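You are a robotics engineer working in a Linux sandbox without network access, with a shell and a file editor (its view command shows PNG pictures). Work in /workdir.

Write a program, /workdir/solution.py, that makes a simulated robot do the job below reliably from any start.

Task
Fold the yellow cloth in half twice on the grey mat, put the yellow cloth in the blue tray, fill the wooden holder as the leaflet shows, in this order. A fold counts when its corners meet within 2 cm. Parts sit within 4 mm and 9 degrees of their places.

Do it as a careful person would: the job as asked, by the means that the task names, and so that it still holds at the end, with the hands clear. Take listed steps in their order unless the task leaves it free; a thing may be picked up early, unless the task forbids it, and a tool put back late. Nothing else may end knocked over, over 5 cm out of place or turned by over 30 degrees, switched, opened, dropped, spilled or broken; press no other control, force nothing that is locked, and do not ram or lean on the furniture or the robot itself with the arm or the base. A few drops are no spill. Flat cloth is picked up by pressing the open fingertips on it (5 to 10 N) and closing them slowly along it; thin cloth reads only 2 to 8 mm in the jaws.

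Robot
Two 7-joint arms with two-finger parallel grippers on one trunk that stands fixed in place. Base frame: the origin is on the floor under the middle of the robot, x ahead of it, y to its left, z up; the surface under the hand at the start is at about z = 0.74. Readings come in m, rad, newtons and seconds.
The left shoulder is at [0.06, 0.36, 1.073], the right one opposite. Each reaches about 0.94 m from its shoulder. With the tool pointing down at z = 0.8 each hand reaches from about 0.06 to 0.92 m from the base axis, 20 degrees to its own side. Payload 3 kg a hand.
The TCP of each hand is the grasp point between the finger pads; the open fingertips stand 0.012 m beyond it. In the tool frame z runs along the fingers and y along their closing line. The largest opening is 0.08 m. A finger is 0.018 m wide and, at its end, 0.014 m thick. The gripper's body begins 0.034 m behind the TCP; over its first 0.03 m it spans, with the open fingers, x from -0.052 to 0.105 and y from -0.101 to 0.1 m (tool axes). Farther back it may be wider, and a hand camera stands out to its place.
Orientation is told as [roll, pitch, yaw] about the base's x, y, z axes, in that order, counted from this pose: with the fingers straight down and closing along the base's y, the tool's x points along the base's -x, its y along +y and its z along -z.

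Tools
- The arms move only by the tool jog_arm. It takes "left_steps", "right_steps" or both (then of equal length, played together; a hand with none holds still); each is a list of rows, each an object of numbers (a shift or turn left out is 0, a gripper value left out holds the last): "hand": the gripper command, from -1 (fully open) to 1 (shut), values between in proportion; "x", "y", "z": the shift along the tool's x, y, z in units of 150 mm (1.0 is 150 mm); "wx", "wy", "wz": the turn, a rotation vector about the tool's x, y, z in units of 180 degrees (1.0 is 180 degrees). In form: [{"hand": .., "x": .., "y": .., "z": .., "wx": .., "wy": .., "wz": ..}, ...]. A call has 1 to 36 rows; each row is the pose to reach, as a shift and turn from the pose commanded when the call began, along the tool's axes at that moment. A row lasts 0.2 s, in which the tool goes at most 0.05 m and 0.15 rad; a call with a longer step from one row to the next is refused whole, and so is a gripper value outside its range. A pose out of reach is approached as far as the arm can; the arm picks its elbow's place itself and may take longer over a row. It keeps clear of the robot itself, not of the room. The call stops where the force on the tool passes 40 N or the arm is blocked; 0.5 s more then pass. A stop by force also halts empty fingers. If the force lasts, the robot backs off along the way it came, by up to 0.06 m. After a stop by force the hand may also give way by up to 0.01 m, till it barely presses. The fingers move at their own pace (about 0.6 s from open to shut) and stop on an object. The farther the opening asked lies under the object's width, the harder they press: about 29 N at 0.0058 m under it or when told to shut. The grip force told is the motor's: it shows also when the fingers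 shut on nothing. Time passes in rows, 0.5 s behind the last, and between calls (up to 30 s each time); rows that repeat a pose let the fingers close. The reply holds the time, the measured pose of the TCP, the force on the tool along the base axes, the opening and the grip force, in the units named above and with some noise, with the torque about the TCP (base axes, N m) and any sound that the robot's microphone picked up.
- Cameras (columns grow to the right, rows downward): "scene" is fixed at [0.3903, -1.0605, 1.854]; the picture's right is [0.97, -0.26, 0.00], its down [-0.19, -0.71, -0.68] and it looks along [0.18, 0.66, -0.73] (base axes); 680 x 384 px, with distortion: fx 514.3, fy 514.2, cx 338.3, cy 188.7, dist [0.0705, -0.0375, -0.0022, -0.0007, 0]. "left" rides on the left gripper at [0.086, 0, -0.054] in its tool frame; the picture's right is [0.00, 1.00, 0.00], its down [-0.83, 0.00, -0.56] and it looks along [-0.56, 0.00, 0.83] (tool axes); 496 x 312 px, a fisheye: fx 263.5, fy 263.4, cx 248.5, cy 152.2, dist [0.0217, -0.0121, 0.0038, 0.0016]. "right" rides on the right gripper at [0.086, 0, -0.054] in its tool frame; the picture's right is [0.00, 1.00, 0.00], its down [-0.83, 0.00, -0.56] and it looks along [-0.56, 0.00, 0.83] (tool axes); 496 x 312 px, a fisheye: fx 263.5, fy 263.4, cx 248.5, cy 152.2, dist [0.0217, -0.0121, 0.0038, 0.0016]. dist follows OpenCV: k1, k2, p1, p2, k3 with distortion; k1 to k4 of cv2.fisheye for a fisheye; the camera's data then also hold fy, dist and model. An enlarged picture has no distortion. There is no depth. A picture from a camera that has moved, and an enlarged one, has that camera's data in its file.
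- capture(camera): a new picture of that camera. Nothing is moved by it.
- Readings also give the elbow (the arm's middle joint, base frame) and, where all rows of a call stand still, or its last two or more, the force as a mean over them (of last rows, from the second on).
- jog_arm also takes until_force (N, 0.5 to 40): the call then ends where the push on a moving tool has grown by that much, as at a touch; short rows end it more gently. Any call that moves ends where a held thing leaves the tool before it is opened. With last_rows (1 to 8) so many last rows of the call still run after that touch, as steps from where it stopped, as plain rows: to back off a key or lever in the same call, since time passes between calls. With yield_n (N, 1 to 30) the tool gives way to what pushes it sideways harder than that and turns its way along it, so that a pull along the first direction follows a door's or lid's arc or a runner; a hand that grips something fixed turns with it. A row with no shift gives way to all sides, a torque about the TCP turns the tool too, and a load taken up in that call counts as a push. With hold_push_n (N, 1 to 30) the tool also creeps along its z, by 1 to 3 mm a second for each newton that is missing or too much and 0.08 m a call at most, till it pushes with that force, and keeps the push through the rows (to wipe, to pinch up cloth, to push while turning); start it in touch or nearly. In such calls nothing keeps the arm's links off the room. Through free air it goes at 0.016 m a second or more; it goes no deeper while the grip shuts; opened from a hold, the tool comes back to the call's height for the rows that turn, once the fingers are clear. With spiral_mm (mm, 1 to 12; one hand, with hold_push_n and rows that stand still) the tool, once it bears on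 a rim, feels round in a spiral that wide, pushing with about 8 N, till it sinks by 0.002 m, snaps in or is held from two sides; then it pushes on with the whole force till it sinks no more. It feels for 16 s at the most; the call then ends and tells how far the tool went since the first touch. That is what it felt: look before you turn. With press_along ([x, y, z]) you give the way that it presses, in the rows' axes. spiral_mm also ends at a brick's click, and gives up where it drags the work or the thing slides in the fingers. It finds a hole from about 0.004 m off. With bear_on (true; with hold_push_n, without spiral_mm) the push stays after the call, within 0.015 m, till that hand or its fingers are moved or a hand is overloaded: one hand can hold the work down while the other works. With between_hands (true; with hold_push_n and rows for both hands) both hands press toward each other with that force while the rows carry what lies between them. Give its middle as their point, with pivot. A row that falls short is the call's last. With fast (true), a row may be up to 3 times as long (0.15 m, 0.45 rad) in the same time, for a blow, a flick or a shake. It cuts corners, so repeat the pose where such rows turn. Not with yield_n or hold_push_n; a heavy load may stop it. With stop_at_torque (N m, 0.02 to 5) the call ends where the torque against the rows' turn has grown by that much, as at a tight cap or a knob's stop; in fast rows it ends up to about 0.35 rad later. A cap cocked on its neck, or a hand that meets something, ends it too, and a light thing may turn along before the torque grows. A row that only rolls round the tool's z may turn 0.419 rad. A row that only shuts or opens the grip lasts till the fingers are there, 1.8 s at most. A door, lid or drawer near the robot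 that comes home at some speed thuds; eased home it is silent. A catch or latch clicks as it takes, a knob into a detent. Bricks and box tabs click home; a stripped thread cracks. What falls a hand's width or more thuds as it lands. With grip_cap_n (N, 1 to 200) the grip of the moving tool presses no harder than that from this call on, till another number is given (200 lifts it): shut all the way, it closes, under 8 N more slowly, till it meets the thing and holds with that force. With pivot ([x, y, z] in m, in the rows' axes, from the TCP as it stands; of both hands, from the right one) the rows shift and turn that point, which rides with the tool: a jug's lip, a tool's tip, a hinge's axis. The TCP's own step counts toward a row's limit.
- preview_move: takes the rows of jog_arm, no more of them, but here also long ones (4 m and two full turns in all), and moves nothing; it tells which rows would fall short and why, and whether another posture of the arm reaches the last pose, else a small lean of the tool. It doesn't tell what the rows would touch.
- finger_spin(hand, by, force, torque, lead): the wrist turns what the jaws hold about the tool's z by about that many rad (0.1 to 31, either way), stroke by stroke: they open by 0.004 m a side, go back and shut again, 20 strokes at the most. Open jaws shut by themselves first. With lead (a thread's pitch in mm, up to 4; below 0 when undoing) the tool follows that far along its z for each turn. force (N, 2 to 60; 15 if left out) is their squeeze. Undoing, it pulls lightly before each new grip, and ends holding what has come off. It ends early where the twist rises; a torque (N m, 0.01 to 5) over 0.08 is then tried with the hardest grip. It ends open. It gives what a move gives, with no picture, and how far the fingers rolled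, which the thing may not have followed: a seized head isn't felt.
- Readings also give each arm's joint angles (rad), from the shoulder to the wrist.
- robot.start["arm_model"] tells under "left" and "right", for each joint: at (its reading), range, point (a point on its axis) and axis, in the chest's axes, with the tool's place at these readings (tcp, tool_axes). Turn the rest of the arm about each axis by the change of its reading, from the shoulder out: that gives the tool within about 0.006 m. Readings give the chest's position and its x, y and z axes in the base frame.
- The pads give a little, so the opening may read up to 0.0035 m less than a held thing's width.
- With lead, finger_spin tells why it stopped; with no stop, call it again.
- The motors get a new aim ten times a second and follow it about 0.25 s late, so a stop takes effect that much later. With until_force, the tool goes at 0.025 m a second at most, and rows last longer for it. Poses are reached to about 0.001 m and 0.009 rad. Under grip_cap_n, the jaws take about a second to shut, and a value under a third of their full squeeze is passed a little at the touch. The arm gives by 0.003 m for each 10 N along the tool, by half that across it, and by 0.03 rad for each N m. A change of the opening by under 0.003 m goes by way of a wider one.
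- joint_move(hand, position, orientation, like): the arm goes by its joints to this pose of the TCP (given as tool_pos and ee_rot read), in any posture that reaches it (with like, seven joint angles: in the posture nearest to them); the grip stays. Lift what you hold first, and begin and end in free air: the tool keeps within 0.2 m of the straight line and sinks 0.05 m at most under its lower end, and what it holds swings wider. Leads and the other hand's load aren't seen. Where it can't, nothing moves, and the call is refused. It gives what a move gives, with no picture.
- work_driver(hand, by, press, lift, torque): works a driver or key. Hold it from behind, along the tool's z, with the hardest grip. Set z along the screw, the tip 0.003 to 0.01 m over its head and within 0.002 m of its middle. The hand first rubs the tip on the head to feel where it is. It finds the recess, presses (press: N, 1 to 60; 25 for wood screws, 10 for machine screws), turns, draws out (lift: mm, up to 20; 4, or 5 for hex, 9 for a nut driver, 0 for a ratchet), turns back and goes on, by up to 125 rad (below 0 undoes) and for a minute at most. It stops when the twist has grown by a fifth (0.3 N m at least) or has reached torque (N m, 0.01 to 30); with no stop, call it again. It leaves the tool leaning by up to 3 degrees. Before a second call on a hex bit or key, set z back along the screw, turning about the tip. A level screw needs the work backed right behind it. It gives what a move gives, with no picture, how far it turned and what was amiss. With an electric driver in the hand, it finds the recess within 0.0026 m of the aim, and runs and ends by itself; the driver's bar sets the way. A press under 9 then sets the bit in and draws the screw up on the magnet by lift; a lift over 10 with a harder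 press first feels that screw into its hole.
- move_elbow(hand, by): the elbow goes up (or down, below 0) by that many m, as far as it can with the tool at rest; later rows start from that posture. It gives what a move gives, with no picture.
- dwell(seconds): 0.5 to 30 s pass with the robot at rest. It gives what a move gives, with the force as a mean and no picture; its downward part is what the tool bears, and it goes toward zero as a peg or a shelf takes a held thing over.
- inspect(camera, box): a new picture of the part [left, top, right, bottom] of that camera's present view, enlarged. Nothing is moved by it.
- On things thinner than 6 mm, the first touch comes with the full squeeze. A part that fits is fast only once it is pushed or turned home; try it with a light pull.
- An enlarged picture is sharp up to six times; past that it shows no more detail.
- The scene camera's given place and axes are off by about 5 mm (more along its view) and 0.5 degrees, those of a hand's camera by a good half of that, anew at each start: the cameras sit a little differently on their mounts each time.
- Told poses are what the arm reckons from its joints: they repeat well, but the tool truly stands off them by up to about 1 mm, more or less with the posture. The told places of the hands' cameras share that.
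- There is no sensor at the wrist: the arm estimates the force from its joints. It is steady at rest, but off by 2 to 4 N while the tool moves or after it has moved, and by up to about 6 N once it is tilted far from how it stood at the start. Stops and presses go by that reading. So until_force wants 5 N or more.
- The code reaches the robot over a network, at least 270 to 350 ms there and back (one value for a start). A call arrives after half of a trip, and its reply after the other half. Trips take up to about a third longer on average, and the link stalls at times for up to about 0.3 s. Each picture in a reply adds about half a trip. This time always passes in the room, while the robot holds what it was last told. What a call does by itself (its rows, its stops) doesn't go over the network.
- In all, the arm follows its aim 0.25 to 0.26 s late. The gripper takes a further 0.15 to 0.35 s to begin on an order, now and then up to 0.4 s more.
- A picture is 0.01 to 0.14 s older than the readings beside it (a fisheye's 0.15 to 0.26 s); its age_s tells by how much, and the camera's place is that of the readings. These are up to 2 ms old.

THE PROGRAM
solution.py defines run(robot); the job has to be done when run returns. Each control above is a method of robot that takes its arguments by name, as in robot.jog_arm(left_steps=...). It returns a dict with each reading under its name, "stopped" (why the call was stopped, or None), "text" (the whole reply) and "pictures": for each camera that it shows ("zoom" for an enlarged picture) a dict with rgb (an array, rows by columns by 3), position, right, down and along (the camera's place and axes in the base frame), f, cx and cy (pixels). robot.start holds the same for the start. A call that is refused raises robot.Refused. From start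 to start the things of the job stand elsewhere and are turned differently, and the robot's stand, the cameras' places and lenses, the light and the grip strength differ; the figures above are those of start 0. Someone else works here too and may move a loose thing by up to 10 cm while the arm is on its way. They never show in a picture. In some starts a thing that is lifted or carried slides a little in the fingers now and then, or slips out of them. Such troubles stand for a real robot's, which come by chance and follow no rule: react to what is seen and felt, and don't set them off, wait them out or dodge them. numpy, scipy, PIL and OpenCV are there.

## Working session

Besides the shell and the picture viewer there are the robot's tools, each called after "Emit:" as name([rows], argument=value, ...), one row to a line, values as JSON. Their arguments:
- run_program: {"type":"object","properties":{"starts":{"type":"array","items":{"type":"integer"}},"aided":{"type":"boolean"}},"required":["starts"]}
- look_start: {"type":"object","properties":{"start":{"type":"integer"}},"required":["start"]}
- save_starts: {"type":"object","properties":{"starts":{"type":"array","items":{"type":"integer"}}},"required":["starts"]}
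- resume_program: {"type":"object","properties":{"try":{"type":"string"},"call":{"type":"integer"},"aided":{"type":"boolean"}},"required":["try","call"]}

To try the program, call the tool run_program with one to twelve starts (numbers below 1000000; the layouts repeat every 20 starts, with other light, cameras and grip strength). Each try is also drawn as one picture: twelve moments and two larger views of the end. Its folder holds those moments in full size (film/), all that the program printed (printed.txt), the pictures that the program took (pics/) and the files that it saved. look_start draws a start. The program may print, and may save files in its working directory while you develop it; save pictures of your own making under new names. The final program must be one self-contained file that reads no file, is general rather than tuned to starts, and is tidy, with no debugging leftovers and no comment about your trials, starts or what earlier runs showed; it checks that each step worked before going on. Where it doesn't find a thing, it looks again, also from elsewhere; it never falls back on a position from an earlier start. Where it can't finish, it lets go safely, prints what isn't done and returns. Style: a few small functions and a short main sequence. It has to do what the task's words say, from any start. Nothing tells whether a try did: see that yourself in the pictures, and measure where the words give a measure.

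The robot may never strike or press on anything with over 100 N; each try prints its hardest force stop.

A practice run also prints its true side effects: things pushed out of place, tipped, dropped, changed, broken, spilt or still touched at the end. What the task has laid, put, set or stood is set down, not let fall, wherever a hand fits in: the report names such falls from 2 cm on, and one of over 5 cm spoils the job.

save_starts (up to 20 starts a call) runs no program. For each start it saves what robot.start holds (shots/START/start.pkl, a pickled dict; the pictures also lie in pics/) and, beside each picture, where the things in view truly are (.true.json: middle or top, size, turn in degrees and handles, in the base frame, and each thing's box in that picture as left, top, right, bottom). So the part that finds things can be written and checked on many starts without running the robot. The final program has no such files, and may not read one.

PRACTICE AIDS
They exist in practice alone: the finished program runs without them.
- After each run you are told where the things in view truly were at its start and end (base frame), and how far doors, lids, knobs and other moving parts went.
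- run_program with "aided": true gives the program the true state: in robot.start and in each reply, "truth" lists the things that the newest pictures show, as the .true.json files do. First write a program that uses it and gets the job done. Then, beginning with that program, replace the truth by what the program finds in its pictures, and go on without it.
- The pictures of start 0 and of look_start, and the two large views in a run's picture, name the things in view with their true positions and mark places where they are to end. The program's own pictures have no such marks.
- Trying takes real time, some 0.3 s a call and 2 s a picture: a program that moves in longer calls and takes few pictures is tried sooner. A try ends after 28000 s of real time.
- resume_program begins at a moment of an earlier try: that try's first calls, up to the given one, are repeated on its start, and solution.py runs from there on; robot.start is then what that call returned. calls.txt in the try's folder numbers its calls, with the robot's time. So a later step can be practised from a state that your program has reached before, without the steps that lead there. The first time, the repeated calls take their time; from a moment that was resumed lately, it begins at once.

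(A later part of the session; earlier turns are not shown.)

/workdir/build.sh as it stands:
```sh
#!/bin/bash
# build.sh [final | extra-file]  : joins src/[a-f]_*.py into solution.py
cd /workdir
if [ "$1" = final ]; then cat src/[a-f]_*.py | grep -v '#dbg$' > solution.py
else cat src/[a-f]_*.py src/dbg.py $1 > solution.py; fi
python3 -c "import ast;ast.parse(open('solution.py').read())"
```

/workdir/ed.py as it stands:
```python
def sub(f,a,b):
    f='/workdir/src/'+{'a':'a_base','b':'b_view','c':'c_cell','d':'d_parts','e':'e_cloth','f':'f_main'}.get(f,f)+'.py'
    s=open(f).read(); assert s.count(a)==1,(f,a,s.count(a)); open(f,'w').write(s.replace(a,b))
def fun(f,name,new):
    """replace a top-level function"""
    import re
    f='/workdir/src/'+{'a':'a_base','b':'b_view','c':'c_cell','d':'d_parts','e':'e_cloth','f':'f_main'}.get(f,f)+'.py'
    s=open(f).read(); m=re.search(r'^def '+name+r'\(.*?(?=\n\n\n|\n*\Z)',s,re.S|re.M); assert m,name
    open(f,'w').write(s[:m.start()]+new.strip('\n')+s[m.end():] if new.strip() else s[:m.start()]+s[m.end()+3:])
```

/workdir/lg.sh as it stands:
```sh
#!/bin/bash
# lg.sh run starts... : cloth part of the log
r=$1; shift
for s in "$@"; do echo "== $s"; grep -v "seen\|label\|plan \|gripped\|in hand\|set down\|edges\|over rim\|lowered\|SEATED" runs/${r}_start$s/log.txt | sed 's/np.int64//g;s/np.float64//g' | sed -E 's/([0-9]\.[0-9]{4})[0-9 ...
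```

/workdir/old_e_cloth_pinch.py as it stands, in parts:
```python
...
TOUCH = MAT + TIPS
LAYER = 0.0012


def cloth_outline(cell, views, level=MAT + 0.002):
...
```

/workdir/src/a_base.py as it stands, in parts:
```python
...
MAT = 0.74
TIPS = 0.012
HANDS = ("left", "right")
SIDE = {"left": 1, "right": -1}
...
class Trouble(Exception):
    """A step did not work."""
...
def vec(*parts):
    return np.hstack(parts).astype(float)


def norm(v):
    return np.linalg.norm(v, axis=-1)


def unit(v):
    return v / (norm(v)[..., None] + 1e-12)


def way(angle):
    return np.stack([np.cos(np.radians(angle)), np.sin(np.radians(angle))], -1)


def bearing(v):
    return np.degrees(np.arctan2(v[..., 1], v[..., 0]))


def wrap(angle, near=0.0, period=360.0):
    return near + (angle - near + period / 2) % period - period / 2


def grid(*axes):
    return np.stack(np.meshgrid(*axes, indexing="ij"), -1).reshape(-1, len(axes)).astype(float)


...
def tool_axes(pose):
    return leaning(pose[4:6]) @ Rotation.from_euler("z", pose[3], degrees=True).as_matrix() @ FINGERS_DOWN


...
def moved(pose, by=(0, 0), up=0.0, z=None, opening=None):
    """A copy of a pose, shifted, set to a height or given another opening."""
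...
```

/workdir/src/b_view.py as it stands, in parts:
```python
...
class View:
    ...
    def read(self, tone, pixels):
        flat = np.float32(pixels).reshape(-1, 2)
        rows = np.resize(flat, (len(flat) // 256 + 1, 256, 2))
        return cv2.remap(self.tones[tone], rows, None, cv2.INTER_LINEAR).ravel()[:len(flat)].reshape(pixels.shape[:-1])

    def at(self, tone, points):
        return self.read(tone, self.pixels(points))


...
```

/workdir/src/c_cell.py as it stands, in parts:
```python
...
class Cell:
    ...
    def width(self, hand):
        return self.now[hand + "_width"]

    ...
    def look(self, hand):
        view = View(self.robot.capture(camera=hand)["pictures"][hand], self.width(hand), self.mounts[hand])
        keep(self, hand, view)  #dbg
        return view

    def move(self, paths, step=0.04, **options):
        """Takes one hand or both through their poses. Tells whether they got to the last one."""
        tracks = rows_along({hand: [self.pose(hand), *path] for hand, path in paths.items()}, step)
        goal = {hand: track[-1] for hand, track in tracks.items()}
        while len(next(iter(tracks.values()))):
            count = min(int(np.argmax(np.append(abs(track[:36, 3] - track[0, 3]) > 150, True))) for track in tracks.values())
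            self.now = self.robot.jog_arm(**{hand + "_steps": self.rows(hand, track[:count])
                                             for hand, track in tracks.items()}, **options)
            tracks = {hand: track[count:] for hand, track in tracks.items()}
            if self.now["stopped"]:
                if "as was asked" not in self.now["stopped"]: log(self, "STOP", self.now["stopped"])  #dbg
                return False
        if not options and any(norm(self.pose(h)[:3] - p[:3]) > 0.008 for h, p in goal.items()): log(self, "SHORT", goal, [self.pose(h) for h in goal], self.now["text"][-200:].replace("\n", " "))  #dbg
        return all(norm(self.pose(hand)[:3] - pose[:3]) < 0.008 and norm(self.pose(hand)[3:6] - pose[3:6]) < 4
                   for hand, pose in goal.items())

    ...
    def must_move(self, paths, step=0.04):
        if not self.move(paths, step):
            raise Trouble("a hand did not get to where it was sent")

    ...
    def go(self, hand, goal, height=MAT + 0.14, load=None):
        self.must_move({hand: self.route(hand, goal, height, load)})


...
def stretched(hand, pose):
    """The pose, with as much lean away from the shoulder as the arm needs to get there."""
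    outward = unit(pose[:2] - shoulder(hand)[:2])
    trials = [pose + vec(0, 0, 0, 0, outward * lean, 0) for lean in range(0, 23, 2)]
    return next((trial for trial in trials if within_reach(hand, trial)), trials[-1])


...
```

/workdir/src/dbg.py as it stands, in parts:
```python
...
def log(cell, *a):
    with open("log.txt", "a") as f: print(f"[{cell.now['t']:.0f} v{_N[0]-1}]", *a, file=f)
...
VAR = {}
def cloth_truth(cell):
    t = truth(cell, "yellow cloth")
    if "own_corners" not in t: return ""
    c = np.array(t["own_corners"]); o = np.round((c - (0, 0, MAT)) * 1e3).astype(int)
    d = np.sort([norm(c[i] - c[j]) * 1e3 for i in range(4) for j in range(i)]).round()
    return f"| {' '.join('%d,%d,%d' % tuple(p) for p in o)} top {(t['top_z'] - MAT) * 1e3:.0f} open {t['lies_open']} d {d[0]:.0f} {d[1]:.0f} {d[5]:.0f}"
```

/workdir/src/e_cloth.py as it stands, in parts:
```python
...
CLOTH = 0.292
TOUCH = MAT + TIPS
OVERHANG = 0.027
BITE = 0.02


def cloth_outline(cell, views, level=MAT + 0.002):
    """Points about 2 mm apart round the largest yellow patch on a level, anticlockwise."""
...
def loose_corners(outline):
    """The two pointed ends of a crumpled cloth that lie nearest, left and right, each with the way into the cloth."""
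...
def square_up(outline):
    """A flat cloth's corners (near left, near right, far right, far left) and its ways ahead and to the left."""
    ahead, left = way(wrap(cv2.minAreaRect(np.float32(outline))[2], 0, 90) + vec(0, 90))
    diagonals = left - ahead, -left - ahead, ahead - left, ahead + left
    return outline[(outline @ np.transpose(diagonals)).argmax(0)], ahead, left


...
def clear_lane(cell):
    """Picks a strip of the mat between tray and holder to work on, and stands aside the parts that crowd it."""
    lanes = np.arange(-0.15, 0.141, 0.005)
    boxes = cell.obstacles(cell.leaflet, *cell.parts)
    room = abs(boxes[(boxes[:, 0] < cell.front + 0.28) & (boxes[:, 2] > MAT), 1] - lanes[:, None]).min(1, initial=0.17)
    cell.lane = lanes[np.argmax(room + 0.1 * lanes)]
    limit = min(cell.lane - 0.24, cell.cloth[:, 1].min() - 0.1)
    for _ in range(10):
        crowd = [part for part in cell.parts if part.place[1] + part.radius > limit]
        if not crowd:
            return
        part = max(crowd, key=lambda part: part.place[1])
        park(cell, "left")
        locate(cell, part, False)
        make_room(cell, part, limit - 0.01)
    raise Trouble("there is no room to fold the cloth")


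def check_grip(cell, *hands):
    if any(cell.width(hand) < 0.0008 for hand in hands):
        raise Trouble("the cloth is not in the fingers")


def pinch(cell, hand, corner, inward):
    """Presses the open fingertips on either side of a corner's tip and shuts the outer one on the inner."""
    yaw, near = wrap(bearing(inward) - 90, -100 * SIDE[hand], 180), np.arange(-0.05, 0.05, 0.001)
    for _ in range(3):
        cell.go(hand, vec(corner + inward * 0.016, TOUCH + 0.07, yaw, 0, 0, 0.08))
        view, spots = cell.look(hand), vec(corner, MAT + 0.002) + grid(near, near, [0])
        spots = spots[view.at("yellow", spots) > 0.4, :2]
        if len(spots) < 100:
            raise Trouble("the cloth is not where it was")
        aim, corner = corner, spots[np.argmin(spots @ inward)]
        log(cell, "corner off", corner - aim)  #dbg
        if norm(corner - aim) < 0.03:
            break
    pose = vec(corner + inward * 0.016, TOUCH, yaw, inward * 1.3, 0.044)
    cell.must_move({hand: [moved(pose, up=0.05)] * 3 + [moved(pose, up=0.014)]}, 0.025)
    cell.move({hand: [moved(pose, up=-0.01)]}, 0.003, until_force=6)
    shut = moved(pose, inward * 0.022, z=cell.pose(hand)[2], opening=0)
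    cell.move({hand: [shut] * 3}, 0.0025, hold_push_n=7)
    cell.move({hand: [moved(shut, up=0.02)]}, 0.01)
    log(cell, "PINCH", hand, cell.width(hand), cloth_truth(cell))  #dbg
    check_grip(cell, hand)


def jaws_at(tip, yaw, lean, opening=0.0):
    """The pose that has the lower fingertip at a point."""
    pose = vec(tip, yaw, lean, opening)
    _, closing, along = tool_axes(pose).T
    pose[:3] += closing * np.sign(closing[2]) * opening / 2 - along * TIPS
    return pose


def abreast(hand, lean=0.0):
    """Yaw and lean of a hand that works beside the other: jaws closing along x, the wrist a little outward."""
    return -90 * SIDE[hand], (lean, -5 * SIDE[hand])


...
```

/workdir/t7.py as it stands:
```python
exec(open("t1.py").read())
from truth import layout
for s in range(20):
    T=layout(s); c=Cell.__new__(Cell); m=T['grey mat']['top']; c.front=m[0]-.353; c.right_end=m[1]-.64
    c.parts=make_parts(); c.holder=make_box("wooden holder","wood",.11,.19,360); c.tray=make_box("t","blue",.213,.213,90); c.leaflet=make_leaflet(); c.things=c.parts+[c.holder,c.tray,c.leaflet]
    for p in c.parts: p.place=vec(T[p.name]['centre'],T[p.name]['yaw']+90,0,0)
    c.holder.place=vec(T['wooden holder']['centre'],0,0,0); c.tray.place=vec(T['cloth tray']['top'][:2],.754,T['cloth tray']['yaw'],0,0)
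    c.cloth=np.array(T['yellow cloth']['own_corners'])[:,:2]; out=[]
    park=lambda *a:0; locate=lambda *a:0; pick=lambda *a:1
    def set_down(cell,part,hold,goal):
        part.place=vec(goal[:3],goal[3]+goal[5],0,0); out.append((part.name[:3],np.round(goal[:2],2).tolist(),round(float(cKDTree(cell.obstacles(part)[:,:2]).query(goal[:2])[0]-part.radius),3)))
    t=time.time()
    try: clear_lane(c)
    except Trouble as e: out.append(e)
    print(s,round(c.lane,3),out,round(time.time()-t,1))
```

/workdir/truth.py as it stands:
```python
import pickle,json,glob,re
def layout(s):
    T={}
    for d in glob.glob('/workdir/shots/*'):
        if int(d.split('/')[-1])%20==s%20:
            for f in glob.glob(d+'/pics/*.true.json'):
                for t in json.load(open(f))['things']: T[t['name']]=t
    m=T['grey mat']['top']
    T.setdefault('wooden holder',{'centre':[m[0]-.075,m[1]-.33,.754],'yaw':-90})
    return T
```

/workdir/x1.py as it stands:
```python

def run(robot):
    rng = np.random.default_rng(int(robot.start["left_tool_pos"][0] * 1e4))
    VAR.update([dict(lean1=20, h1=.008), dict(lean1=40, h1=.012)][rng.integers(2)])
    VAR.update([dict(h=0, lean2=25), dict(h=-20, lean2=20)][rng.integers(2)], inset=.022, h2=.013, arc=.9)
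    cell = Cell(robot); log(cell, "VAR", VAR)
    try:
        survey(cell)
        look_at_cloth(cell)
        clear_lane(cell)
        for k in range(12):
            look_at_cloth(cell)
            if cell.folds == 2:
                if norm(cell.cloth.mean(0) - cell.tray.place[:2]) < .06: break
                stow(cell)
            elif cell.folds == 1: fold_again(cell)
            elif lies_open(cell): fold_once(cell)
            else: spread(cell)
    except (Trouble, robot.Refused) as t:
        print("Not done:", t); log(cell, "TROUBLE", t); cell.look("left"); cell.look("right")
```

```bash
cd /workdir
python3 - <<'E'
from ed import *
s=open('src/e_cloth.py').read()
head=s[:s.index('def check_grip(')].replace('OVERHANG = 0.027\nBITE = 0.02\n','LAYER = 0.0012\nBITE = 0.03\n').replace("cell.lane - 0.24","cell.lane - 0.25")
new='''def check_grip(cell, *hands):
    if any(cell.width(hand) < 0.0008 for hand in hands):
        raise Trouble("the cloth is not in the fingers")


def jaw_yaw(hand, inward):
    """The yaw at which the jaws close along a way."""
    return wrap(bearing(inward) - 90, -75 * SIDE[hand], 180)


def find_edge(cell, hand, edge, inward, span):
    """Looks from close above where the cloth begins, within a span (along, across) of where it is thought to."""
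    cell.go(hand, vec(edge + inward * 0.012, TOUCH + 0.07, jaw_yaw(hand, inward), 0, 0, 0.08))
    spots = edge + grid(*(np.arange(-s, s, 0.001) for s in span)) @ way(bearing(inward) + vec(0, 90))
    spots = spots[cell.look(hand).at("yellow", np.c_[spots, np.full(len(spots), MAT + 0.002)]) > 0.4]
    if len(spots) < 50 or (spots[0] - edge) @ inward < 0.002 - span[0]:
        raise Trouble("the cloth is not where it was")
    log(cell, "edge off", spots[:8].mean(0) - edge)  #dbg
    return spots[:8].mean(0)


def pinch(cell, hand, edge, inward, bite):
    """Presses the open fingertips on either side of the cloth's edge and shuts the outer one on the inner."""
    half = bite / 2 + 0.003
    pose = vec(edge + inward * (bite - half), TOUCH, jaw_yaw(hand, inward), inward * 1.7, 2 * half)
    cell.must_move({hand: [moved(pose, up=0.05)] * 3 + [moved(pose, up=0.014)]}, 0.025)
    cell.move({hand: [moved(pose, up=-0.01)]}, 0.003, until_force=6)
    shut = moved(pose, inward * half, z=cell.pose(hand)[2], opening=0)
    cell.move({hand: [shut] * 3}, 0.0025, hold_push_n=7)
    cell.move({hand: [shut + vec(0, 0, 0.02, 0, 8 * way(shut[3]), 0)]}, 0.01)
    log(cell, "PINCH", hand, cell.width(hand), cloth_truth(cell))  #dbg
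    check_grip(cell, hand)


def pinch_edge(cell, hand, edge, inward):
    found = find_edge(cell, hand, edge, inward, (0.022, 0.006))
    pinch(cell, hand, edge + inward * ((found - edge) @ inward), inward, BITE)


def abreast(hand, spot, z):
    """The pose of a hand that holds the cloth beside the other one, its wrist a little outward."""
    return stretched(hand, vec(spot, z, -90 * SIDE[hand], 0, -4 * SIDE[hand], 0))


def hold_out(cell, span, x, z, step=0.025, **options):
    """Brings both hands, a span apart across the lane, to a distance from the table's edge and a height."""
    cell.move({hand: [abreast(hand, (cell.front + x, cell.lane + SIDE[hand] * span / 2), z)] for hand in HANDS}, step, **options)
    check_grip(cell, *HANDS)


def draw_onto_mat(cell, span, margin):
    """Draws the hanging cloth over the table's edge till its hem lies on the mat. Gives the hem's corners."""
    z = 0.91
    hold_out(cell, span, -0.025, cell.pose("left")[2])
    hold_out(cell, span, -0.01, z + 0.04)
    for _ in range(6):
        hold_out(cell, span, 0.19, z)
        cell.cloth = cloth_outline(cell, [cell.look(hand) for hand in HANDS])
        short = cell.front + margin - cell.cloth[:, 0].min()
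        log(cell, "drawn", short, cloth_truth(cell))  #dbg
        if short < 0:
            break
        z += 0.005 + 0.4 * short
    return np.array([cell.cloth[np.argmax(cell.cloth @ (-1, SIDE[hand]))] for hand in HANDS])


def release(cell, outward, opening, *hands):
    """Opens the jaws by the outer finger alone and lifts them off the cloth."""
    poses = {hand: moved(cell.pose(hand), outward * opening / 2, 0.003, opening=opening) for hand in hands}
    cell.move({hand: [pose] * 3 + [moved(pose, up=0.035)] for hand, pose in poses.items()}, 0.006)
    log(cell, "released", cloth_truth(cell))  #dbg
    cell.look("left")  #dbg


def spread(cell):
    """Lifts the cloth by its two near ends, pulls them apart and draws it onto the mat."""
    (left_end, left_way), (right_end, right_way) = loose_corners(cell.cloth)
    left_end = find_edge(cell, "left", left_end, left_way, (0.03, 0.03))
    pinch(cell, "left", left_end, left_way, 0.038)
    for _ in range(3):
        apart = unit(left_end - right_end)
        aside = right_end + apart * max(0.19, norm(left_end - right_end) - 0.03)
        cell.move({"left": [vec(aside, TOUCH + 0.022, bearing(apart) - 180, -15 * apart, 0)]}, 0.015)
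        aim, right_end = right_end, find_edge(cell, "right", right_end, right_way, (0.07, 0.09))
        if (right_end - aim) @ apart < 0.02:
            break
    pinch(cell, "right", right_end, right_way, 0.038)
    hold_out(cell, 0.19, 0.12, 1.1)
    hold_out(cell, 0.28, 0.12, 1.1, 0.004, until_force=5)
    span = cell.pose("left")[1] - cell.pose("right")[1] - 0.008
    log(cell, "span", span, cloth_truth(cell))  #dbg
    hem = draw_onto_mat(cell, span, 0.015)
    hold_out(cell, span, min(hem[:, 0].mean() - cell.front + 0.265, 0.305), TOUCH + 0.015)
    release(cell, vec(0, 0), 0.04, *HANDS)
    cell.cloth, cell.folds = np.vstack([hem, hem + (CLOTH, 0)]), 0


def lay_edge(cell, edges, inward, bite, layers, arc):
    """Brings the held edge through an arc (distance, height) down on the one below, lets go and smooths it."""
    arc = arc + [(0.12, 0.1), (bite + 0.035, 0.06), (bite + 0.005, 0.024), (bite - 0.002, 0.006 + layers * LAYER)]
    yaws = {hand: wrap(bearing(inward) - 90, cell.pose(hand)[3], 180) for hand in edges}
    cell.move({hand: [vec(edge + inward * a, TOUCH + h, yaws[hand], 3 * way(yaws[hand]), 0) for a, h in arc]
               for hand, edge in edges.items()}, 0.015)
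    check_grip(cell, *edges)
    log(cell, "laid", cloth_truth(cell)); cell.look("left")  #dbg
    release(cell, -inward, 0.04, *edges)
    smooth(cell, edges, inward, bite, layers)


def smooth(cell, edges, inward, bite, layers):
    """Holds the layers down with one finger while the other wipes the pinched hem out flat."""
    poses = {}
    for hand, edge in edges.items():
        yaw = wrap(bearing(inward) - 90, cell.pose(hand)[3], 180)
        poses[hand] = vec(edge + inward * (bite + 0.02), TOUCH + layers * LAYER, yaw, inward * VAR["iron"] + 2 * way(yaw), 0)
    cell.move({hand: [moved(pose, up=0.04)] * 4 + [moved(pose, up=0.012)] for hand, pose in poses.items()}, 0.02)
    cell.move({hand: [moved(pose, up=-0.006)] for hand, pose in poses.items()}, 0.002, until_force=5)
    log(cell, "pinned", [cell.pose(hand)[2] for hand in poses], [cell.now[hand + "_ft_force"][2] for hand in poses])  #dbg
    ends = {hand: moved(pose, -inward * 0.03, z=cell.pose(hand)[2] + 0.03 * np.radians(VAR["iron"]), opening=0.06) for hand, pose in poses.items()}
    cell.move({hand: [end] * 3 for hand, end in ends.items()}, 0.003)
    cell.move({hand: [moved(end, up=0.05)] for hand, end in ends.items()}, 0.02)
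    log(cell, "smoothed", cloth_truth(cell)); cell.look("left")  #dbg


def fold_once(cell):
    """Takes the near edge in both hands, draws the cloth onto the mat anew and lays that edge on the hem."""
    corners, ahead, left = square_up(cell.cloth)
    for hand, corner in zip(HANDS, corners):
        pinch_edge(cell, hand, corner - left * 0.025 * SIDE[hand], ahead)
    span = norm(corners[0] - corners[1]) - 0.05
    hold_out(cell, span, 0.15, 1.08)
    hem = draw_onto_mat(cell, span, 0.028)
    log(cell, "hem", hem.ravel())  #dbg
    if abs(norm(hem[0] - hem[1]) - CLOTH) > 0.025:
        raise Trouble("the hem does not lie straight")
    left = unit(hem[0] - hem[1])
    ahead = way(bearing(left) - 90)
    cell.cloth, cell.folds = np.vstack([hem, hem + ahead * CLOTH / 2]), 1
    lay_edge(cell, {hand: hem.mean(0) + left * SIDE[hand] * span / 2 for hand in HANDS}, ahead, BITE, 2, [(0.16, 0.12)])


def fold_again(cell):
    """Takes both layers by the near left corner and lays them on the near right corner."""
    corners, ahead, left = square_up(cell.cloth)
    log(cell, "corners", corners[:2].ravel())  #dbg
    length = norm(corners[0] - corners[1])
    if VAR["diag"]:
        start, goal = corners[:2]
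        pinch(cell, "left", find_edge(cell, "left", start, unit(ahead - left), (0.02, 0.02)), unit(ahead - left), 0.038)
        yaw = cell.pose("left")[3]
        cell.move({"left": [vec(goal + ahead * 0.03 + left * a, TOUCH + h, yaw - turn, 0, 0, 0) for a, h, turn in
                            ((length - 0.05, 0.05, 15), (length - 0.09, 0.1, 30), (length / 2, 0.12, 45), (0.09, 0.1, 60), (0.05, 0.06, 75), (0.03, 0.024, 90), (0.027, 0.011, 90))]}, 0.015)
        log(cell, "laid", cloth_truth(cell)); cell.look("left")  #dbg
        release(cell, -unit(ahead + left), 0.04, "left")
        smooth(cell, {"left": goal}, unit(ahead + left), 0.038, 4)
    else:
        start, goal = corners[:2] + ahead * 0.022
        pinch_edge(cell, "left", start, -left)
        lay_edge(cell, {"left": goal}, left, BITE + 0.003, 4, [(length - 0.05, 0.05), (length - 0.09, 0.09), (length / 2, 0.12)])
    cell.folds, cell.cloth = 2, cell.cloth[(cell.cloth - goal) @ left < length / 2]


def push_out(cell, back, ahead):
    """Pushes the packet by its far fold till it lies square to the table's edge and juts out over it."""
    pose = vec(back + ahead * 0.022, TOUCH + 0.0015, bearing(ahead), 0, 0, 0.08)
    end = vec(cell.front + CLOTH / 2 - 0.015, pose[1:3], 0, 0, 0, 0.08)
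    cell.go("left", moved(pose, up=0.02))
    cell.move({"left": [pose, end, end]}, 0.006)
    cell.move({"left": [moved(end, (0.01, 0)), moved(end, (0.01, 0), 0.05)]}, 0.02)
    log(cell, "pushed", cloth_truth(cell))  #dbg
    cell.cloth = cell.cloth + end[:2] - pose[:2]


def clamp(cell, y):
    """Takes the packet where it juts out: one finger rises under it and the other shuts on that."""
    def jaws(x, z, opening):
        pose = vec(cell.front + x, y, MAT + z, -90, 50, 0, opening)
        pose[:3] += tool_axes(pose) @ (0, opening / 2, -TIPS)
        return pose

    cell.must_move({"left": [jaws(-0.01, 0.2, 0.08), jaws(-0.04, 0.04, 0.08), jaws(-0.04, -0.018, 0.08)]})
    cell.must_move({"left": [jaws(-0.025, -0.028, 0.08), jaws(-0.004, -0.028, 0.08), jaws(-0.004, -0.002, 0.08)]}, 0.008)
    cell.look("left")  #dbg
    cell.move({"left": [jaws(-0.004, -0.002, 0)] * 4}, 0.004)
    log(cell, "CLAMP", cell.width("left"), cloth_truth(cell))  #dbg
    check_grip(cell, "left")


def stow(cell):
    """Takes all four layers at the near edge and lays the packet in the tray, its fold first."""
    _, ahead, left = square_up(cell.cloth)
    middle = vec(cv2.minAreaRect(np.float32(cell.cloth))[0])
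    back = middle + ahead * ((cell.cloth - middle) @ ahead).max()
    if back[0] > cell.front + CLOTH / 2 - 0.015:
        return push_out(cell, back, ahead)
    y = (middle - ahead * CLOTH / 4)[1] - VAR["off"]
    clamp(cell, y)
    lift = (0.03, 0.09), (0.09, 0.135), (0.09, 0.19)
    cell.must_move({"left": [vec(cell.front + a, y, TOUCH + h, -90, 30, 0, 0) for a, h in lift]}, 0.015)
    log(cell, "lifted", cloth_truth(cell))  #dbg
    yaw = wrap(cell.tray.place[3], 0, 90)
    inward = way(yaw)
    arc = (0.07, 0.19, 36), (0.07, 0.135, 36), (0.025, 0.11, 30), (-0.03, 0.06, 25), (-0.052, 0.012, 18)
    cell.must_move({"left": [stretched("left", vec(cell.tray.place[:2] + inward * a, TOUCH + h, yaw - 90, inward * lean, 0))
                             for a, h, lean in arc]}, 0.015)
    log(cell, "laid", cloth_truth(cell))  #dbg
    cell.look("left")  #dbg
    check_grip(cell, "left")
    release(cell, -inward / 2, 0.03, "left")
    cell.cloth = cell.tray.place[None, :2]
'''
open('src/e_cloth.py','w').write(head+new)
sub('c','''log(self, "SHORT", goal, [self.pose(h) for h in goal], self.now["text"][-200:].replace("\\n", " "))''','''log(self, "SHORT", [np.round(p - self.pose(h), 3)[:6].tolist() for h, p in goal.items()], [l for l in self.now["text"].split("\\n") if "row" in l or "short" in l], goal)''')
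s=open('x1.py').read()
a=s.index('    VAR.update'); b=s.index('    cell = Cell')
s=s[:a]+'    VAR.update(diag=int(rng.integers(2)), iron=float(rng.choice([1, 2.5])), off=float(rng.choice([0, .03])))\n'+s[b:]
s=s.replace("range(12)","range(7)")
open('x1.py','w').write(s)
E
./build.sh x1.py; python3 t7.py | cut -c1-150 | grep -i "room\|cannot"
```

```text
(no output)
```

Emit:
run_program(starts=[2042,2047,2062,2067,2050,2044,2036,2059], aided=true)

```text
start 2042: the program ran to its end; ended at 152 s after 76 calls; force stops 0; side effects: none; picture: runs/022_start2042/film.png
truly, at the start (base frame, m): yellow cloth middle [0.775, 0.117, 0.758], its own corners [[0.789, 0.141, 0.745], [0.832, 0.084, 0.741], [0.676, 0.083, 0.741], [0.699, 0.249, 0.742]], 34% lying open; grey mat top [0.93, 0.095, 0.74], turned -90.0 degrees; cloth tray top [0.784, 0.411, 0.744], turned -67.0 degrees; finger cot jar middle [0.678, -0.414, 0.769], turned 155.0 degrees; cleaner bottle middle [0.667, -0.159, 0.79], turned 149.0 degrees; oil bottle middle [0.81, -0.374, 0.787], turned -108.0 degrees; dusting brush middle [0.653, -0.237, 0.787], turned -105.0 degrees; deburring stone middle [0.745, -0.16, 0.777], turned -38.0 degrees; blue tray middle [0.784, 0.411, 0.754], turned -67.0 degrees
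truly, at the end (base frame, m): yellow cloth middle [0.743, 0.067, 0.742], its own corners [[0.593, 0.208, 0.741], [0.612, -0.084, 0.745], [0.833, -0.06, 0.755], [0.837, 0.202, 0.749]], 89% lying open; grey mat top [0.93, 0.095, 0.74], turned -90.0 degrees; cloth tray top [0.784, 0.411, 0.744], turned -67.0 degrees; finger cot jar middle [0.678, -0.414, 0.769], turned 155.0 degrees; cleaner bottle middle [0.714, -0.306, 0.79], turned 149.0 degrees; oil bottle middle [0.81, -0.374, 0.787], turned -108.0 degrees; dusting brush middle [0.653, -0.237, 0.787], turned -105.0 degrees; deburring stone middle [0.725, -0.176, 0.777], turned -91.0 degrees; blue tray middle [0.784, 0.411, 0.754], turned -67.0 degrees; wooden holder middle [0.855, -0.235, 0.754], turned -90.0 degrees
Not done: the cloth is not where it was

start 2047: the program ran to its end; ended at 230 s after 108 calls; force stops 0; side effects: none; picture: runs/022_start2047/film.png
truly, at the start (base frame, m): yellow cloth middle [0.714, 0.106, 0.758], its own corners [[0.72, 0.129, 0.743], [0.766, 0.077, 0.741], [0.625, 0.044, 0.741], [0.611, 0.206, 0.742]], 29% lying open; grey mat top [0.88, 0.045, 0.74], turned -90.0 degrees; cloth tray top [0.828, 0.415, 0.744], turned -122.0 degrees; finger cot jar middle [0.589, -0.444, 0.769], turned 74.0 degrees; cleaner bottle middle [0.813, -0.14, 0.79], turned 68.0 degrees; oil bottle middle [0.731, -0.444, 0.787], turned 56.0 degrees; dusting brush middle [0.674, -0.264, 0.787], turned -123.0 degrees; deburring stone middle [0.719, -0.153, 0.777], turned -35.0 degrees; blue tray middle [0.828, 0.415, 0.754], turned -122.0 degrees; wooden holder middle [0.805, -0.285, 0.754], turned -90.0 degrees
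truly, at the end (base frame, m): yellow cloth middle [0.85, 0.414, 0.76], its own corners [[0.746, 0.375, 0.745], [0.844, 0.412, 0.756], [0.809, 0.302, 0.779], [0.858, 0.429, 0.757]], 27% lying open; grey mat top [0.88, 0.045, 0.74], turned -90.0 degrees; cloth tray top [0.83, 0.416, 0.744], turned -121.0 degrees; finger cot jar middle [0.589, -0.444, 0.769], turned 74.0 degrees; cleaner bottle middle [0.813, -0.14, 0.79], turned 68.0 degrees; oil bottle middle [0.731, -0.444, 0.787], turned 56.0 degrees; dusting brush middle [0.674, -0.264, 0.787], turned -123.0 degrees; deburring stone middle [0.719, -0.153, 0.777], turned -35.0 degrees; blue tray middle [0.83, 0.416, 0.754], turned -121.0 degrees; wooden holder middle [0.805, -0.285, 0.754], turned -90.0 degrees

start 2062: the program ran to its end; ended at 286 s after 142 calls; force stops 1, the hardest at 40 N; side effects: none; picture: runs/022_start2062/film.png
truly, at the start (base frame, m): yellow cloth middle [0.775, 0.117, 0.758], its own corners [[0.789, 0.141, 0.745], [0.832, 0.084, 0.741], [0.676, 0.083, 0.741], [0.699, 0.249, 0.742]], 34% lying open; grey mat top [0.93, 0.095, 0.74], turned -90.0 degrees; cloth tray top [0.784, 0.411, 0.744], turned -67.0 degrees; finger cot jar middle [0.678, -0.413, 0.769], turned 155.0 degrees; cleaner bottle middle [0.667, -0.159, 0.79], turned 149.0 degrees; oil bottle middle [0.81, -0.373, 0.787], turned -108.0 degrees; dusting brush middle [0.653, -0.237, 0.787], turned -105.0 degrees; deburring stone middle [0.745, -0.16, 0.777], turned -38.0 degrees; blue tray middle [0.784, 0.411, 0.754], turned -67.0 degrees; wooden holder middle [0.855, -0.235, 0.754], turned -90.0 degrees
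truly, at the end (base frame, m): yellow cloth middle [0.622, 0.022, 0.747], its own corners [[0.576, -0.077, 0.753], [0.584, -0.041, 0.742], [0.573, -0.052, 0.741], [0.574, -0.038, 0.751]], 25% lying open; grey mat top [0.93, 0.095, 0.74], turned -90.0 degrees; cloth tray top [0.784, 0.411, 0.744], turned -67.0 degrees; finger cot jar middle [0.678, -0.413, 0.769], turned 155.0 degrees; cleaner bottle middle [0.714, -0.309, 0.79], turned 149.0 degrees; oil bottle middle [0.81, -0.373, 0.787], turned -108.0 degrees; dusting brush middle [0.653, -0.237, 0.787], turned -105.0 degrees; deburring stone middle [0.725, -0.18, 0.777], turned -90.0 degrees; wooden holder middle [0.855, -0.235, 0.754], turned -90.0 degrees; leaflet middle [1.071, -0.17, 0.873], turned -76.0 degrees; blue tray middle [0.784, 0.411, 0.754], turned -67.0 degrees

start 2067: the program ran to its end; ended at 245 s after 119 calls; force stops 0; side effects: none; picture: runs/022_start2067/film.png
truly, at the start (base frame, m): yellow cloth middle [0.714, 0.106, 0.758], its own corners [[0.72, 0.129, 0.743], [0.766, 0.077, 0.741], [0.625, 0.044, 0.741], [0.611, 0.206, 0.742]], 29% lying open; grey mat top [0.88, 0.045, 0.74], turned -90.0 degrees; cloth tray top [0.828, 0.415, 0.744], turned -122.0 degrees; finger cot jar middle [0.589, -0.444, 0.769], turned 74.0 degrees; cleaner bottle middle [0.813, -0.14, 0.79], turned 68.0 degrees; oil bottle middle [0.731, -0.443, 0.787], turned 56.0 degrees; dusting brush middle [0.674, -0.264, 0.787], turned -123.0 degrees; deburring stone middle [0.719, -0.153, 0.777], turned -35.0 degrees; wooden holder middle [0.805, -0.285, 0.754], turned -90.0 degrees
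truly, at the end (base frame, m): yellow cloth middle [0.834, 0.359, 0.759], its own corners [[0.782, 0.426, 0.75], [0.763, 0.294, 0.759], [0.779, 0.255, 0.741], [0.848, 0.375, 0.746]], 29% lying open; grey mat top [0.88, 0.045, 0.74], turned -90.0 degrees; cloth tray top [0.83, 0.417, 0.744], turned -121.0 degrees; finger cot jar middle [0.589, -0.444, 0.769], turned 74.0 degrees; cleaner bottle middle [0.813, -0.14, 0.79], turned 68.0 degrees; oil bottle middle [0.731, -0.443, 0.787], turned 56.0 degrees; dusting brush middle [0.674, -0.264, 0.787], turned -123.0 degrees; deburring stone middle [0.719, -0.153, 0.777], turned -35.0 degrees; blue tray middle [0.83, 0.417, 0.754], turned -121.0 degrees; wooden holder middle [0.805, -0.285, 0.754], turned -90.0 degrees
Not done: a hand did not get to where it was sent

start 2050: the program ran to its end; ended at 165 s after 91 calls; force stops 1, the hardest at 40 N; side effects: wiping cloth is still touched; picture: runs/022_start2050/film.png
truly, at the start (base frame, m): yellow cloth middle [0.545, 0.014, 0.757], its own corners [[0.543, 0.034, 0.741], [0.598, 0.002, 0.741], [0.456, -0.066, 0.741], [0.435, 0.106, 0.741]], 31% lying open; grey mat top [0.73, 0.045, 0.74], turned -90.0 degrees; cloth tray top [0.653, 0.371, 0.744], turned -89.0 degrees; finger cot jar middle [0.489, -0.409, 0.769], turned -170.0 degrees; cleaner bottle middle [0.465, -0.264, 0.79], turned -43.0 degrees; oil bottle middle [0.421, -0.466, 0.787], turned 9.0 degrees; dusting brush middle [0.538, -0.342, 0.787], turned -114.0 degrees; deburring stone middle [0.567, -0.164, 0.777], turned -81.0 degrees; wooden holder middle [0.655, -0.285, 0.754], turned -90.0 degrees; leaflet middle [0.913, -0.302, 0.873], turned -98.0 degrees
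truly, at the end (base frame, m): yellow cloth middle [0.527, 0.002, 0.813], its own corners [[0.502, -0.039, 0.756], [0.559, -0.045, 0.969], [0.47, -0.01, 0.748], [0.427, 0.04, 0.741]], 24% lying open; grey mat top [0.73, 0.045, 0.74], turned -90.0 degrees; cloth tray top [0.653, 0.371, 0.744], turned -89.0 degrees; finger cot jar middle [0.489, -0.409, 0.769], turned -170.0 degrees; cleaner bottle middle [0.465, -0.264, 0.79], turned -43.0 degrees; oil bottle middle [0.421, -0.466, 0.787], turned 9.0 degrees; dusting brush middle [0.538, -0.342, 0.787], turned -114.0 degrees; deburring stone middle [0.528, -0.207, 0.777], turned -91.0 degrees; blue tray middle [0.653, 0.371, 0.754], turned -89.0 degrees; wooden holder middle [0.655, -0.285, 0.754], turned -90.0 degrees
Not done: the hem does not lie straight

start 2044: the program ran to its end; ended at 275 s after 127 calls; force stops 0; side effects: none; picture: runs/022_start2044/film.png
truly, at the start (base frame, m): yellow cloth middle [0.791, 0.09, 0.76], its own corners [[0.798, 0.121, 0.743], [0.859, 0.069, 0.741], [0.714, 0.002, 0.741], [0.701, 0.204, 0.741]], 32% lying open; grey mat top [0.93, 0.095, 0.74], turned -90.0 degrees; cloth tray top [0.787, 0.4, 0.744], turned -93.0 degrees; finger cot jar middle [0.867, -0.399, 0.769], turned -125.0 degrees; cleaner bottle middle [0.632, -0.199, 0.79], turned -25.0 degrees; oil bottle middle [0.695, -0.168, 0.787], turned 44.0 degrees; dusting brush middle [0.741, -0.327, 0.787], turned -81.0 degrees; deburring stone middle [0.787, -0.079, 0.777], turned -64.0 degrees; blue tray middle [0.787, 0.4, 0.754], turned -93.0 degrees
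truly, at the end (base frame, m): yellow cloth middle [0.83, 0.38, 0.76], its own corners [[0.766, 0.353, 0.748], [0.79, 0.308, 0.762], [0.785, 0.295, 0.771], [0.815, 0.411, 0.746]], 31% lying open; grey mat top [0.93, 0.095, 0.74], turned -90.0 degrees; cloth tray top [0.787, 0.4, 0.744], turned -93.0 degrees; finger cot jar middle [0.867, -0.399, 0.769], turned -125.0 degrees; cleaner bottle middle [0.632, -0.199, 0.79], turned -25.0 degrees; oil bottle middle [0.695, -0.168, 0.787], turned 44.0 degrees; dusting brush middle [0.741, -0.327, 0.787], turned -81.0 degrees; deburring stone middle [0.696, -0.254, 0.777], turned 90.0 degrees; blue tray middle [0.787, 0.4, 0.754], turned -93.0 degrees; wooden holder middle [0.855, -0.235, 0.754], turned -90.0 degrees

start 2036: the program ran to its end; ended at 292 s after 132 calls; force stops 0; side effects: none; picture: runs/022_start2036/film.png
truly, at the start (base frame, m): yellow cloth middle [0.607, -0.014, 0.756], its own corners [[0.604, 0.008, 0.741], [0.661, -0.028, 0.741], [0.534, -0.109, 0.741], [0.497, 0.073, 0.742]], 29% lying open; grey mat top [0.78, -0.005, 0.74], turned -90.0 degrees; cloth tray top [0.63, 0.327, 0.744], turned -78.0 degrees; finger cot jar middle [0.653, -0.475, 0.769], turned 14.0 degrees; cleaner bottle middle [0.552, -0.192, 0.79], turned -171.0 degrees; oil bottle middle [0.464, -0.518, 0.787], turned 0.0 degrees; dusting brush middle [0.614, -0.318, 0.787], turned -117.0 degrees; deburring stone middle [0.51, -0.255, 0.777], turned -47.0 degrees; wooden holder middle [0.705, -0.335, 0.754], turned -90.0 degrees
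truly, at the end (base frame, m): yellow cloth middle [0.64, 0.317, 0.761], its own corners [[0.675, 0.287, 0.751], [0.632, 0.263, 0.745], [0.658, 0.273, 0.745], [0.609, 0.31, 0.747]], 23% lying open; grey mat top [0.78, -0.005, 0.74], turned -90.0 degrees; cloth tray top [0.63, 0.327, 0.744], turned -78.0 degrees; finger cot jar middle [0.653, -0.475, 0.769], turned 14.0 degrees; cleaner bottle middle [0.54, -0.379, 0.79], turned -170.0 degrees; oil bottle middle [0.464, -0.518, 0.787], turned 0.0 degrees; dusting brush middle [0.614, -0.318, 0.787], turned -117.0 degrees; deburring stone middle [0.51, -0.255, 0.777], turned -47.0 degrees; blue tray middle [0.63, 0.327, 0.754], turned -78.0 degrees; wooden holder middle [0.705, -0.335, 0.754], turned -90.0 degrees

start 2059: the program ran to its end; ended at 245 s after 130 calls; force stops 0; side effects: wiping cloth is still touched; picture: runs/022_start2059/film.png
truly, at the start (base frame, m): yellow cloth middle [0.671, 0.134, 0.756], its own corners [[0.673, 0.147, 0.741], [0.726, 0.101, 0.741], [0.581, 0.062, 0.741], [0.579, 0.25, 0.742]], 31% lying open; grey mat top [0.83, 0.095, 0.74], turned -90.0 degrees; cloth tray top [0.609, 0.399, 0.744], turned -90.0 degrees; finger cot jar middle [0.673, 0.001, 0.769], turned 28.0 degrees; cleaner bottle middle [0.599, -0.38, 0.79], turned 5.0 degrees; oil bottle middle [0.605, -0.175, 0.787], turned -165.0 degrees; dusting brush middle [0.632, -0.301, 0.787], turned -110.0 degrees; deburring stone middle [0.619, -0.227, 0.777], turned -85.0 degrees; blue tray middle [0.609, 0.399, 0.754], turned -90.0 degrees; wooden holder middle [0.755, -0.235, 0.754], turned -90.0 degrees
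truly, at the end (base frame, m): yellow cloth middle [0.578, -0.009, 0.876], its own corners [[0.569, -0.115, 0.888], [0.547, -0.057, 0.923], [0.533, -0.054, 0.917], [0.576, -0.067, 0.945]], 14% lying open; grey mat top [0.83, 0.095, 0.74], turned -90.0 degrees; cloth tray top [0.609, 0.399, 0.744], turned -90.0 degrees; finger cot jar middle [0.699, -0.423, 0.769], turned 28.0 degrees; cleaner bottle middle [0.599, -0.38, 0.79], turned 5.0 degrees; oil bottle middle [0.605, -0.175, 0.787], turned -165.0 degrees; dusting brush middle [0.632, -0.301, 0.787], turned -110.0 degrees; deburring stone middle [0.619, -0.227, 0.777], turned -85.0 degrees; wooden holder middle [0.755, -0.235, 0.754], turned -90.0 degrees; leaflet middle [0.956, -0.285, 0.873], turned -97.0 degrees
Not done: a hand did not get to where it was sent
```

```bash
cd /workdir; for s in 2042 2047 2062 2067 2050 2044 2036 2059; do W=150 ./lg.sh 022 $s | grep "==\|VAR\|smoothed\|pushed\|CLAMP\|TROUBLE\|SHORT\|STOP\|pinned" | sed 's/ open [0-9.]*//'; W=150 ./lg.sh 022 $s | tail -1; done
```

```text
== 2042
[1 v-1] VAR {'diag': 1, 'iron': 1.0, 'off': 0.0}
[136 v17] SHORT [[0.014, -0.001, -0.02, -0.424, 1.212, -0.147], [0.021, 0.0, -0.028, 0.37, 4.323, 1.956]] ['right hand out of reach, approached as far
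[150 v20] TROUBLE the cloth is not where it was
[150 v20] TROUBLE the cloth is not where it was
== 2047
[1 v-1] VAR {'diag': 1, 'iron': 2.5, 'off': 0.03}
[134 v23] pinned [(0.7556), (0.756)] [3.4, 0.3]
[139 v23] smoothed | 513,288,11 506,11,-16 512,-3,-16 514,282,-4 top 15 d 15 16 292
[177 v29] pinned [(0.7572)] [3.9]
[181 v29] smoothed | 509,-28,-39 527,-8,-52 533,-23,-42 492,237,-28 top 37 d 19 25 266
[205 v32] CLAMP 0.007 | 496,-10,-48 527,-11,-54 532,-24,-43 487,227,-42 top 36 d 18 32 255
[230 v35] LOOK [0.243 0.163] 0.0248 | 746,375,5 844,412,16 809,302,39 858,429,17 top 52 open 0.27 d 22 102 138
== 2062
[1 v-1] VAR {'diag': 0, 'iron': 1.0, 'off': 0.0}
[136 v17] SHORT [[0.026, 0.0, -0.036, 0.061, 3.078, -0.431], [0.031, 0.001, -0.04, -0.166, 5.818, 2.691]] ['right hand out of reach, approached as far
[142 v18] SHORT [[-0.092, -0.13, -0.001, 90.061, -18.282, 3.156], [-0.185, -0.255, 0.011, -0.198, -14.421, -10.301]] ['right hand out of reach, approa
[198 v29] pinned [(0.7561), (0.7552)] [2.1, -0.5]
[204 v29] smoothed | 579,247,3 579,-42,3 573,-49,1 566,231,1 top 18 d 9 21 296
[237 v34] pinned [(0.7597)] [1.4]
[242 v34] smoothed | 577,-77,12 585,-41,2 573,-51,1 576,-38,12 top 34 d 14 16 39
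[253 v36] pushed | 577,-77,13 585,-41,2 573,-51,1 575,-38,11 top 34 d 14 16 39
[264 v37] pushed | 576,-77,13 584,-41,2 573,-52,1 574,-38,11 top 34 d 14 16 39
[275 v38] STOP stopped in row 2 (left hand): the force on the tool passed its limit at 40 N (the readings are from after the stop); the commanded pose
[275 v38] pushed | 576,-77,13 584,-41,2 573,-52,1 574,-38,11 top 34 d 14 16 39
[286 v39] pushed | 576,-77,13 584,-41,2 573,-52,1 574,-38,11 top 34 d 14 16 39
[286 v39] pushed | 576,-77,13 584,-41,2 573,-52,1 574,-38,11 top 34 open 0.25 d 14 16 39
== 2067
[1 v-1] VAR {'diag': 1, 'iron': 2.5, 'off': 0.03}
[142 v27] pinned [(0.7561), (0.7562)] [0.5, -1.1]
[146 v27] smoothed | 502,287,-4 525,6,0 529,-2,5 513,281,-13 top 15 d 10 15 290
[185 v33] pinned [(0.7583)] [0.4]
[190 v33] smoothed | 502,-30,-12 527,-9,-35 520,-21,-13 496,232,-30 top 37 d 20 26 263
[213 v36] CLAMP 0.005 | 504,-1,-64 541,-9,-41 524,-21,-20 493,223,-46 top 38 d 30 44 247
[244 v40] SHORT [[0.071, 0.004, -0.209, 1.051, 2.118, 0.297]] ['left hand out of reach, approached as far as the arm can: row 3 (row 3: the arm is str
[244 v40] TROUBLE a hand did not get to where it was sent
[244 v40] TROUBLE a hand did not get to where it was sent
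== 2050
[1 v-1] VAR {'diag': 1, 'iron': 2.5, 'off': 0.0}
[127 v17] STOP stopped in row 4 (left hand): the force on the tool passed its limit at 40 N (the readings are from after the stop); the commanded pose
[149 v18] SHORT [[0.002, 0.0, -0.012, 0.178, 1.929, -0.541], [0.0, 0.001, -0.0, -0.012, 0.001, -0.011]] ["left hand out of reach, approached as far as
[163 v30] TROUBLE the hem does not lie straight
[163 v30] TROUBLE the hem does not lie straight
== 2044
[1 v-1] VAR {'diag': 1, 'iron': 2.5, 'off': 0.03}
[108 v14] SHORT [[0.013, -0.0, -0.018, -0.098, 1.045, -0.223], [0.018, 0.002, -0.025, -0.069, 3.126, 1.633]] ['right hand out of reach, approached as 
[174 v26] pinned [(0.7556), (0.7555)] [1.5, 2.6]
[179 v26] smoothed | 560,258,-15 562,-28,-19 574,-28,-25 564,254,-9 top 15 d 8 13 287
[218 v32] pinned [(0.757)] [1.6]
[223 v32] smoothed | 553,-63,-29 573,-60,-54 585,-60,-53 549,157,-78 top 32 d 12 32 225
[247 v35] CLAMP 0.0026 | 541,-47,-58 574,-57,-68 585,-56,-67 557,135,-96 top 34 d 11 36 195
[274 v39] LOOK [0.154 0.234] 0.0264 | 766,353,8 790,308,22 785,295,31 815,411,6 top 53 open 0.31 d 17 53 122
== 2036
[1 v-1] VAR {'diag': 1, 'iron': 2.5, 'off': 0.0}
[99 v14] SHORT [[0.004, 0.002, 0.01, -0.253, 0.119, 1.673]] [] {'right': array([  0.4707,   0.0203,   0.7736, 160.8549,  -7.    ,   4.2297,   0.    ])
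[104 v14] SHORT [[0.013, 0.02, 0.007, 0.401, -0.79, -2.276], [-0.005, -0.004, -0.008, 0.211, 0.155, -0.527]] [] {'left': array([  0.55 ,   0.125,   1.
[195 v30] pinned [(0.756), (0.7557)] [-0.1, -0.2]
[200 v30] smoothed | 427,173,1 431,-111,1 434,-117,1 417,163,-1 top 15 d 7 14 290
[238 v36] pinned [(0.7577)] [1.4]
[243 v36] smoothed | 409,-143,-94 445,-142,-42 429,-147,-26 392,93,-36 top 33 d 23 63 244
[267 v39] CLAMP 0.0036 | 410,-127,-98 441,-143,-45 429,-147,-27 396,83,-56 top 38 d 22 63 234
[291 v42] LOOK [0.211 0.152] 0.0205 | 675,287,11 632,263,5 658,273,5 609,310,7 top 65 open 0.23 d 23 28 70
== 2059
[1 v-1] VAR {'diag': 0, 'iron': 1.0, 'off': 0.0}
[180 v34] pinned [(0.756), (0.7552)] [1.5, 0.7]
[185 v34] smoothed | 476,263,6 475,-27,3 469,-29,-12 467,252,-1 top 19 d 16 16 293
[219 v40] pinned [(0.7596)] [2.1]
[224 v40] smoothed | 459,-68,4 475,-59,2 471,-72,-12 476,-61,32 top 35 d 18 20 46
[240 v43] SHORT [[-0.005, 0.001, -0.007, -0.408, -0.765, 0.097]] [] {'left': array([  0.4648,  -0.0158,   0.7457, -90.    ,  50.    ,   0.    ,   0.  
[240 v43] CLAMP 0.0046 | 455,-69,6 472,-58,3 461,-71,-3 476,-59,37 top 37 d 11 18 44
[244 v43] SHORT [[0.002, 0.0, 0.008, 0.488, 0.606, -0.049]] [] {'left': array([  0.568 ,  -0.0158,   0.942 , -90.    ,  30.    ,   0.    ,   0.    ])}
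[244 v43] TROUBLE a hand did not get to where it was sent
[244 v43] TROUBLE a hand did not get to where it was sent
```

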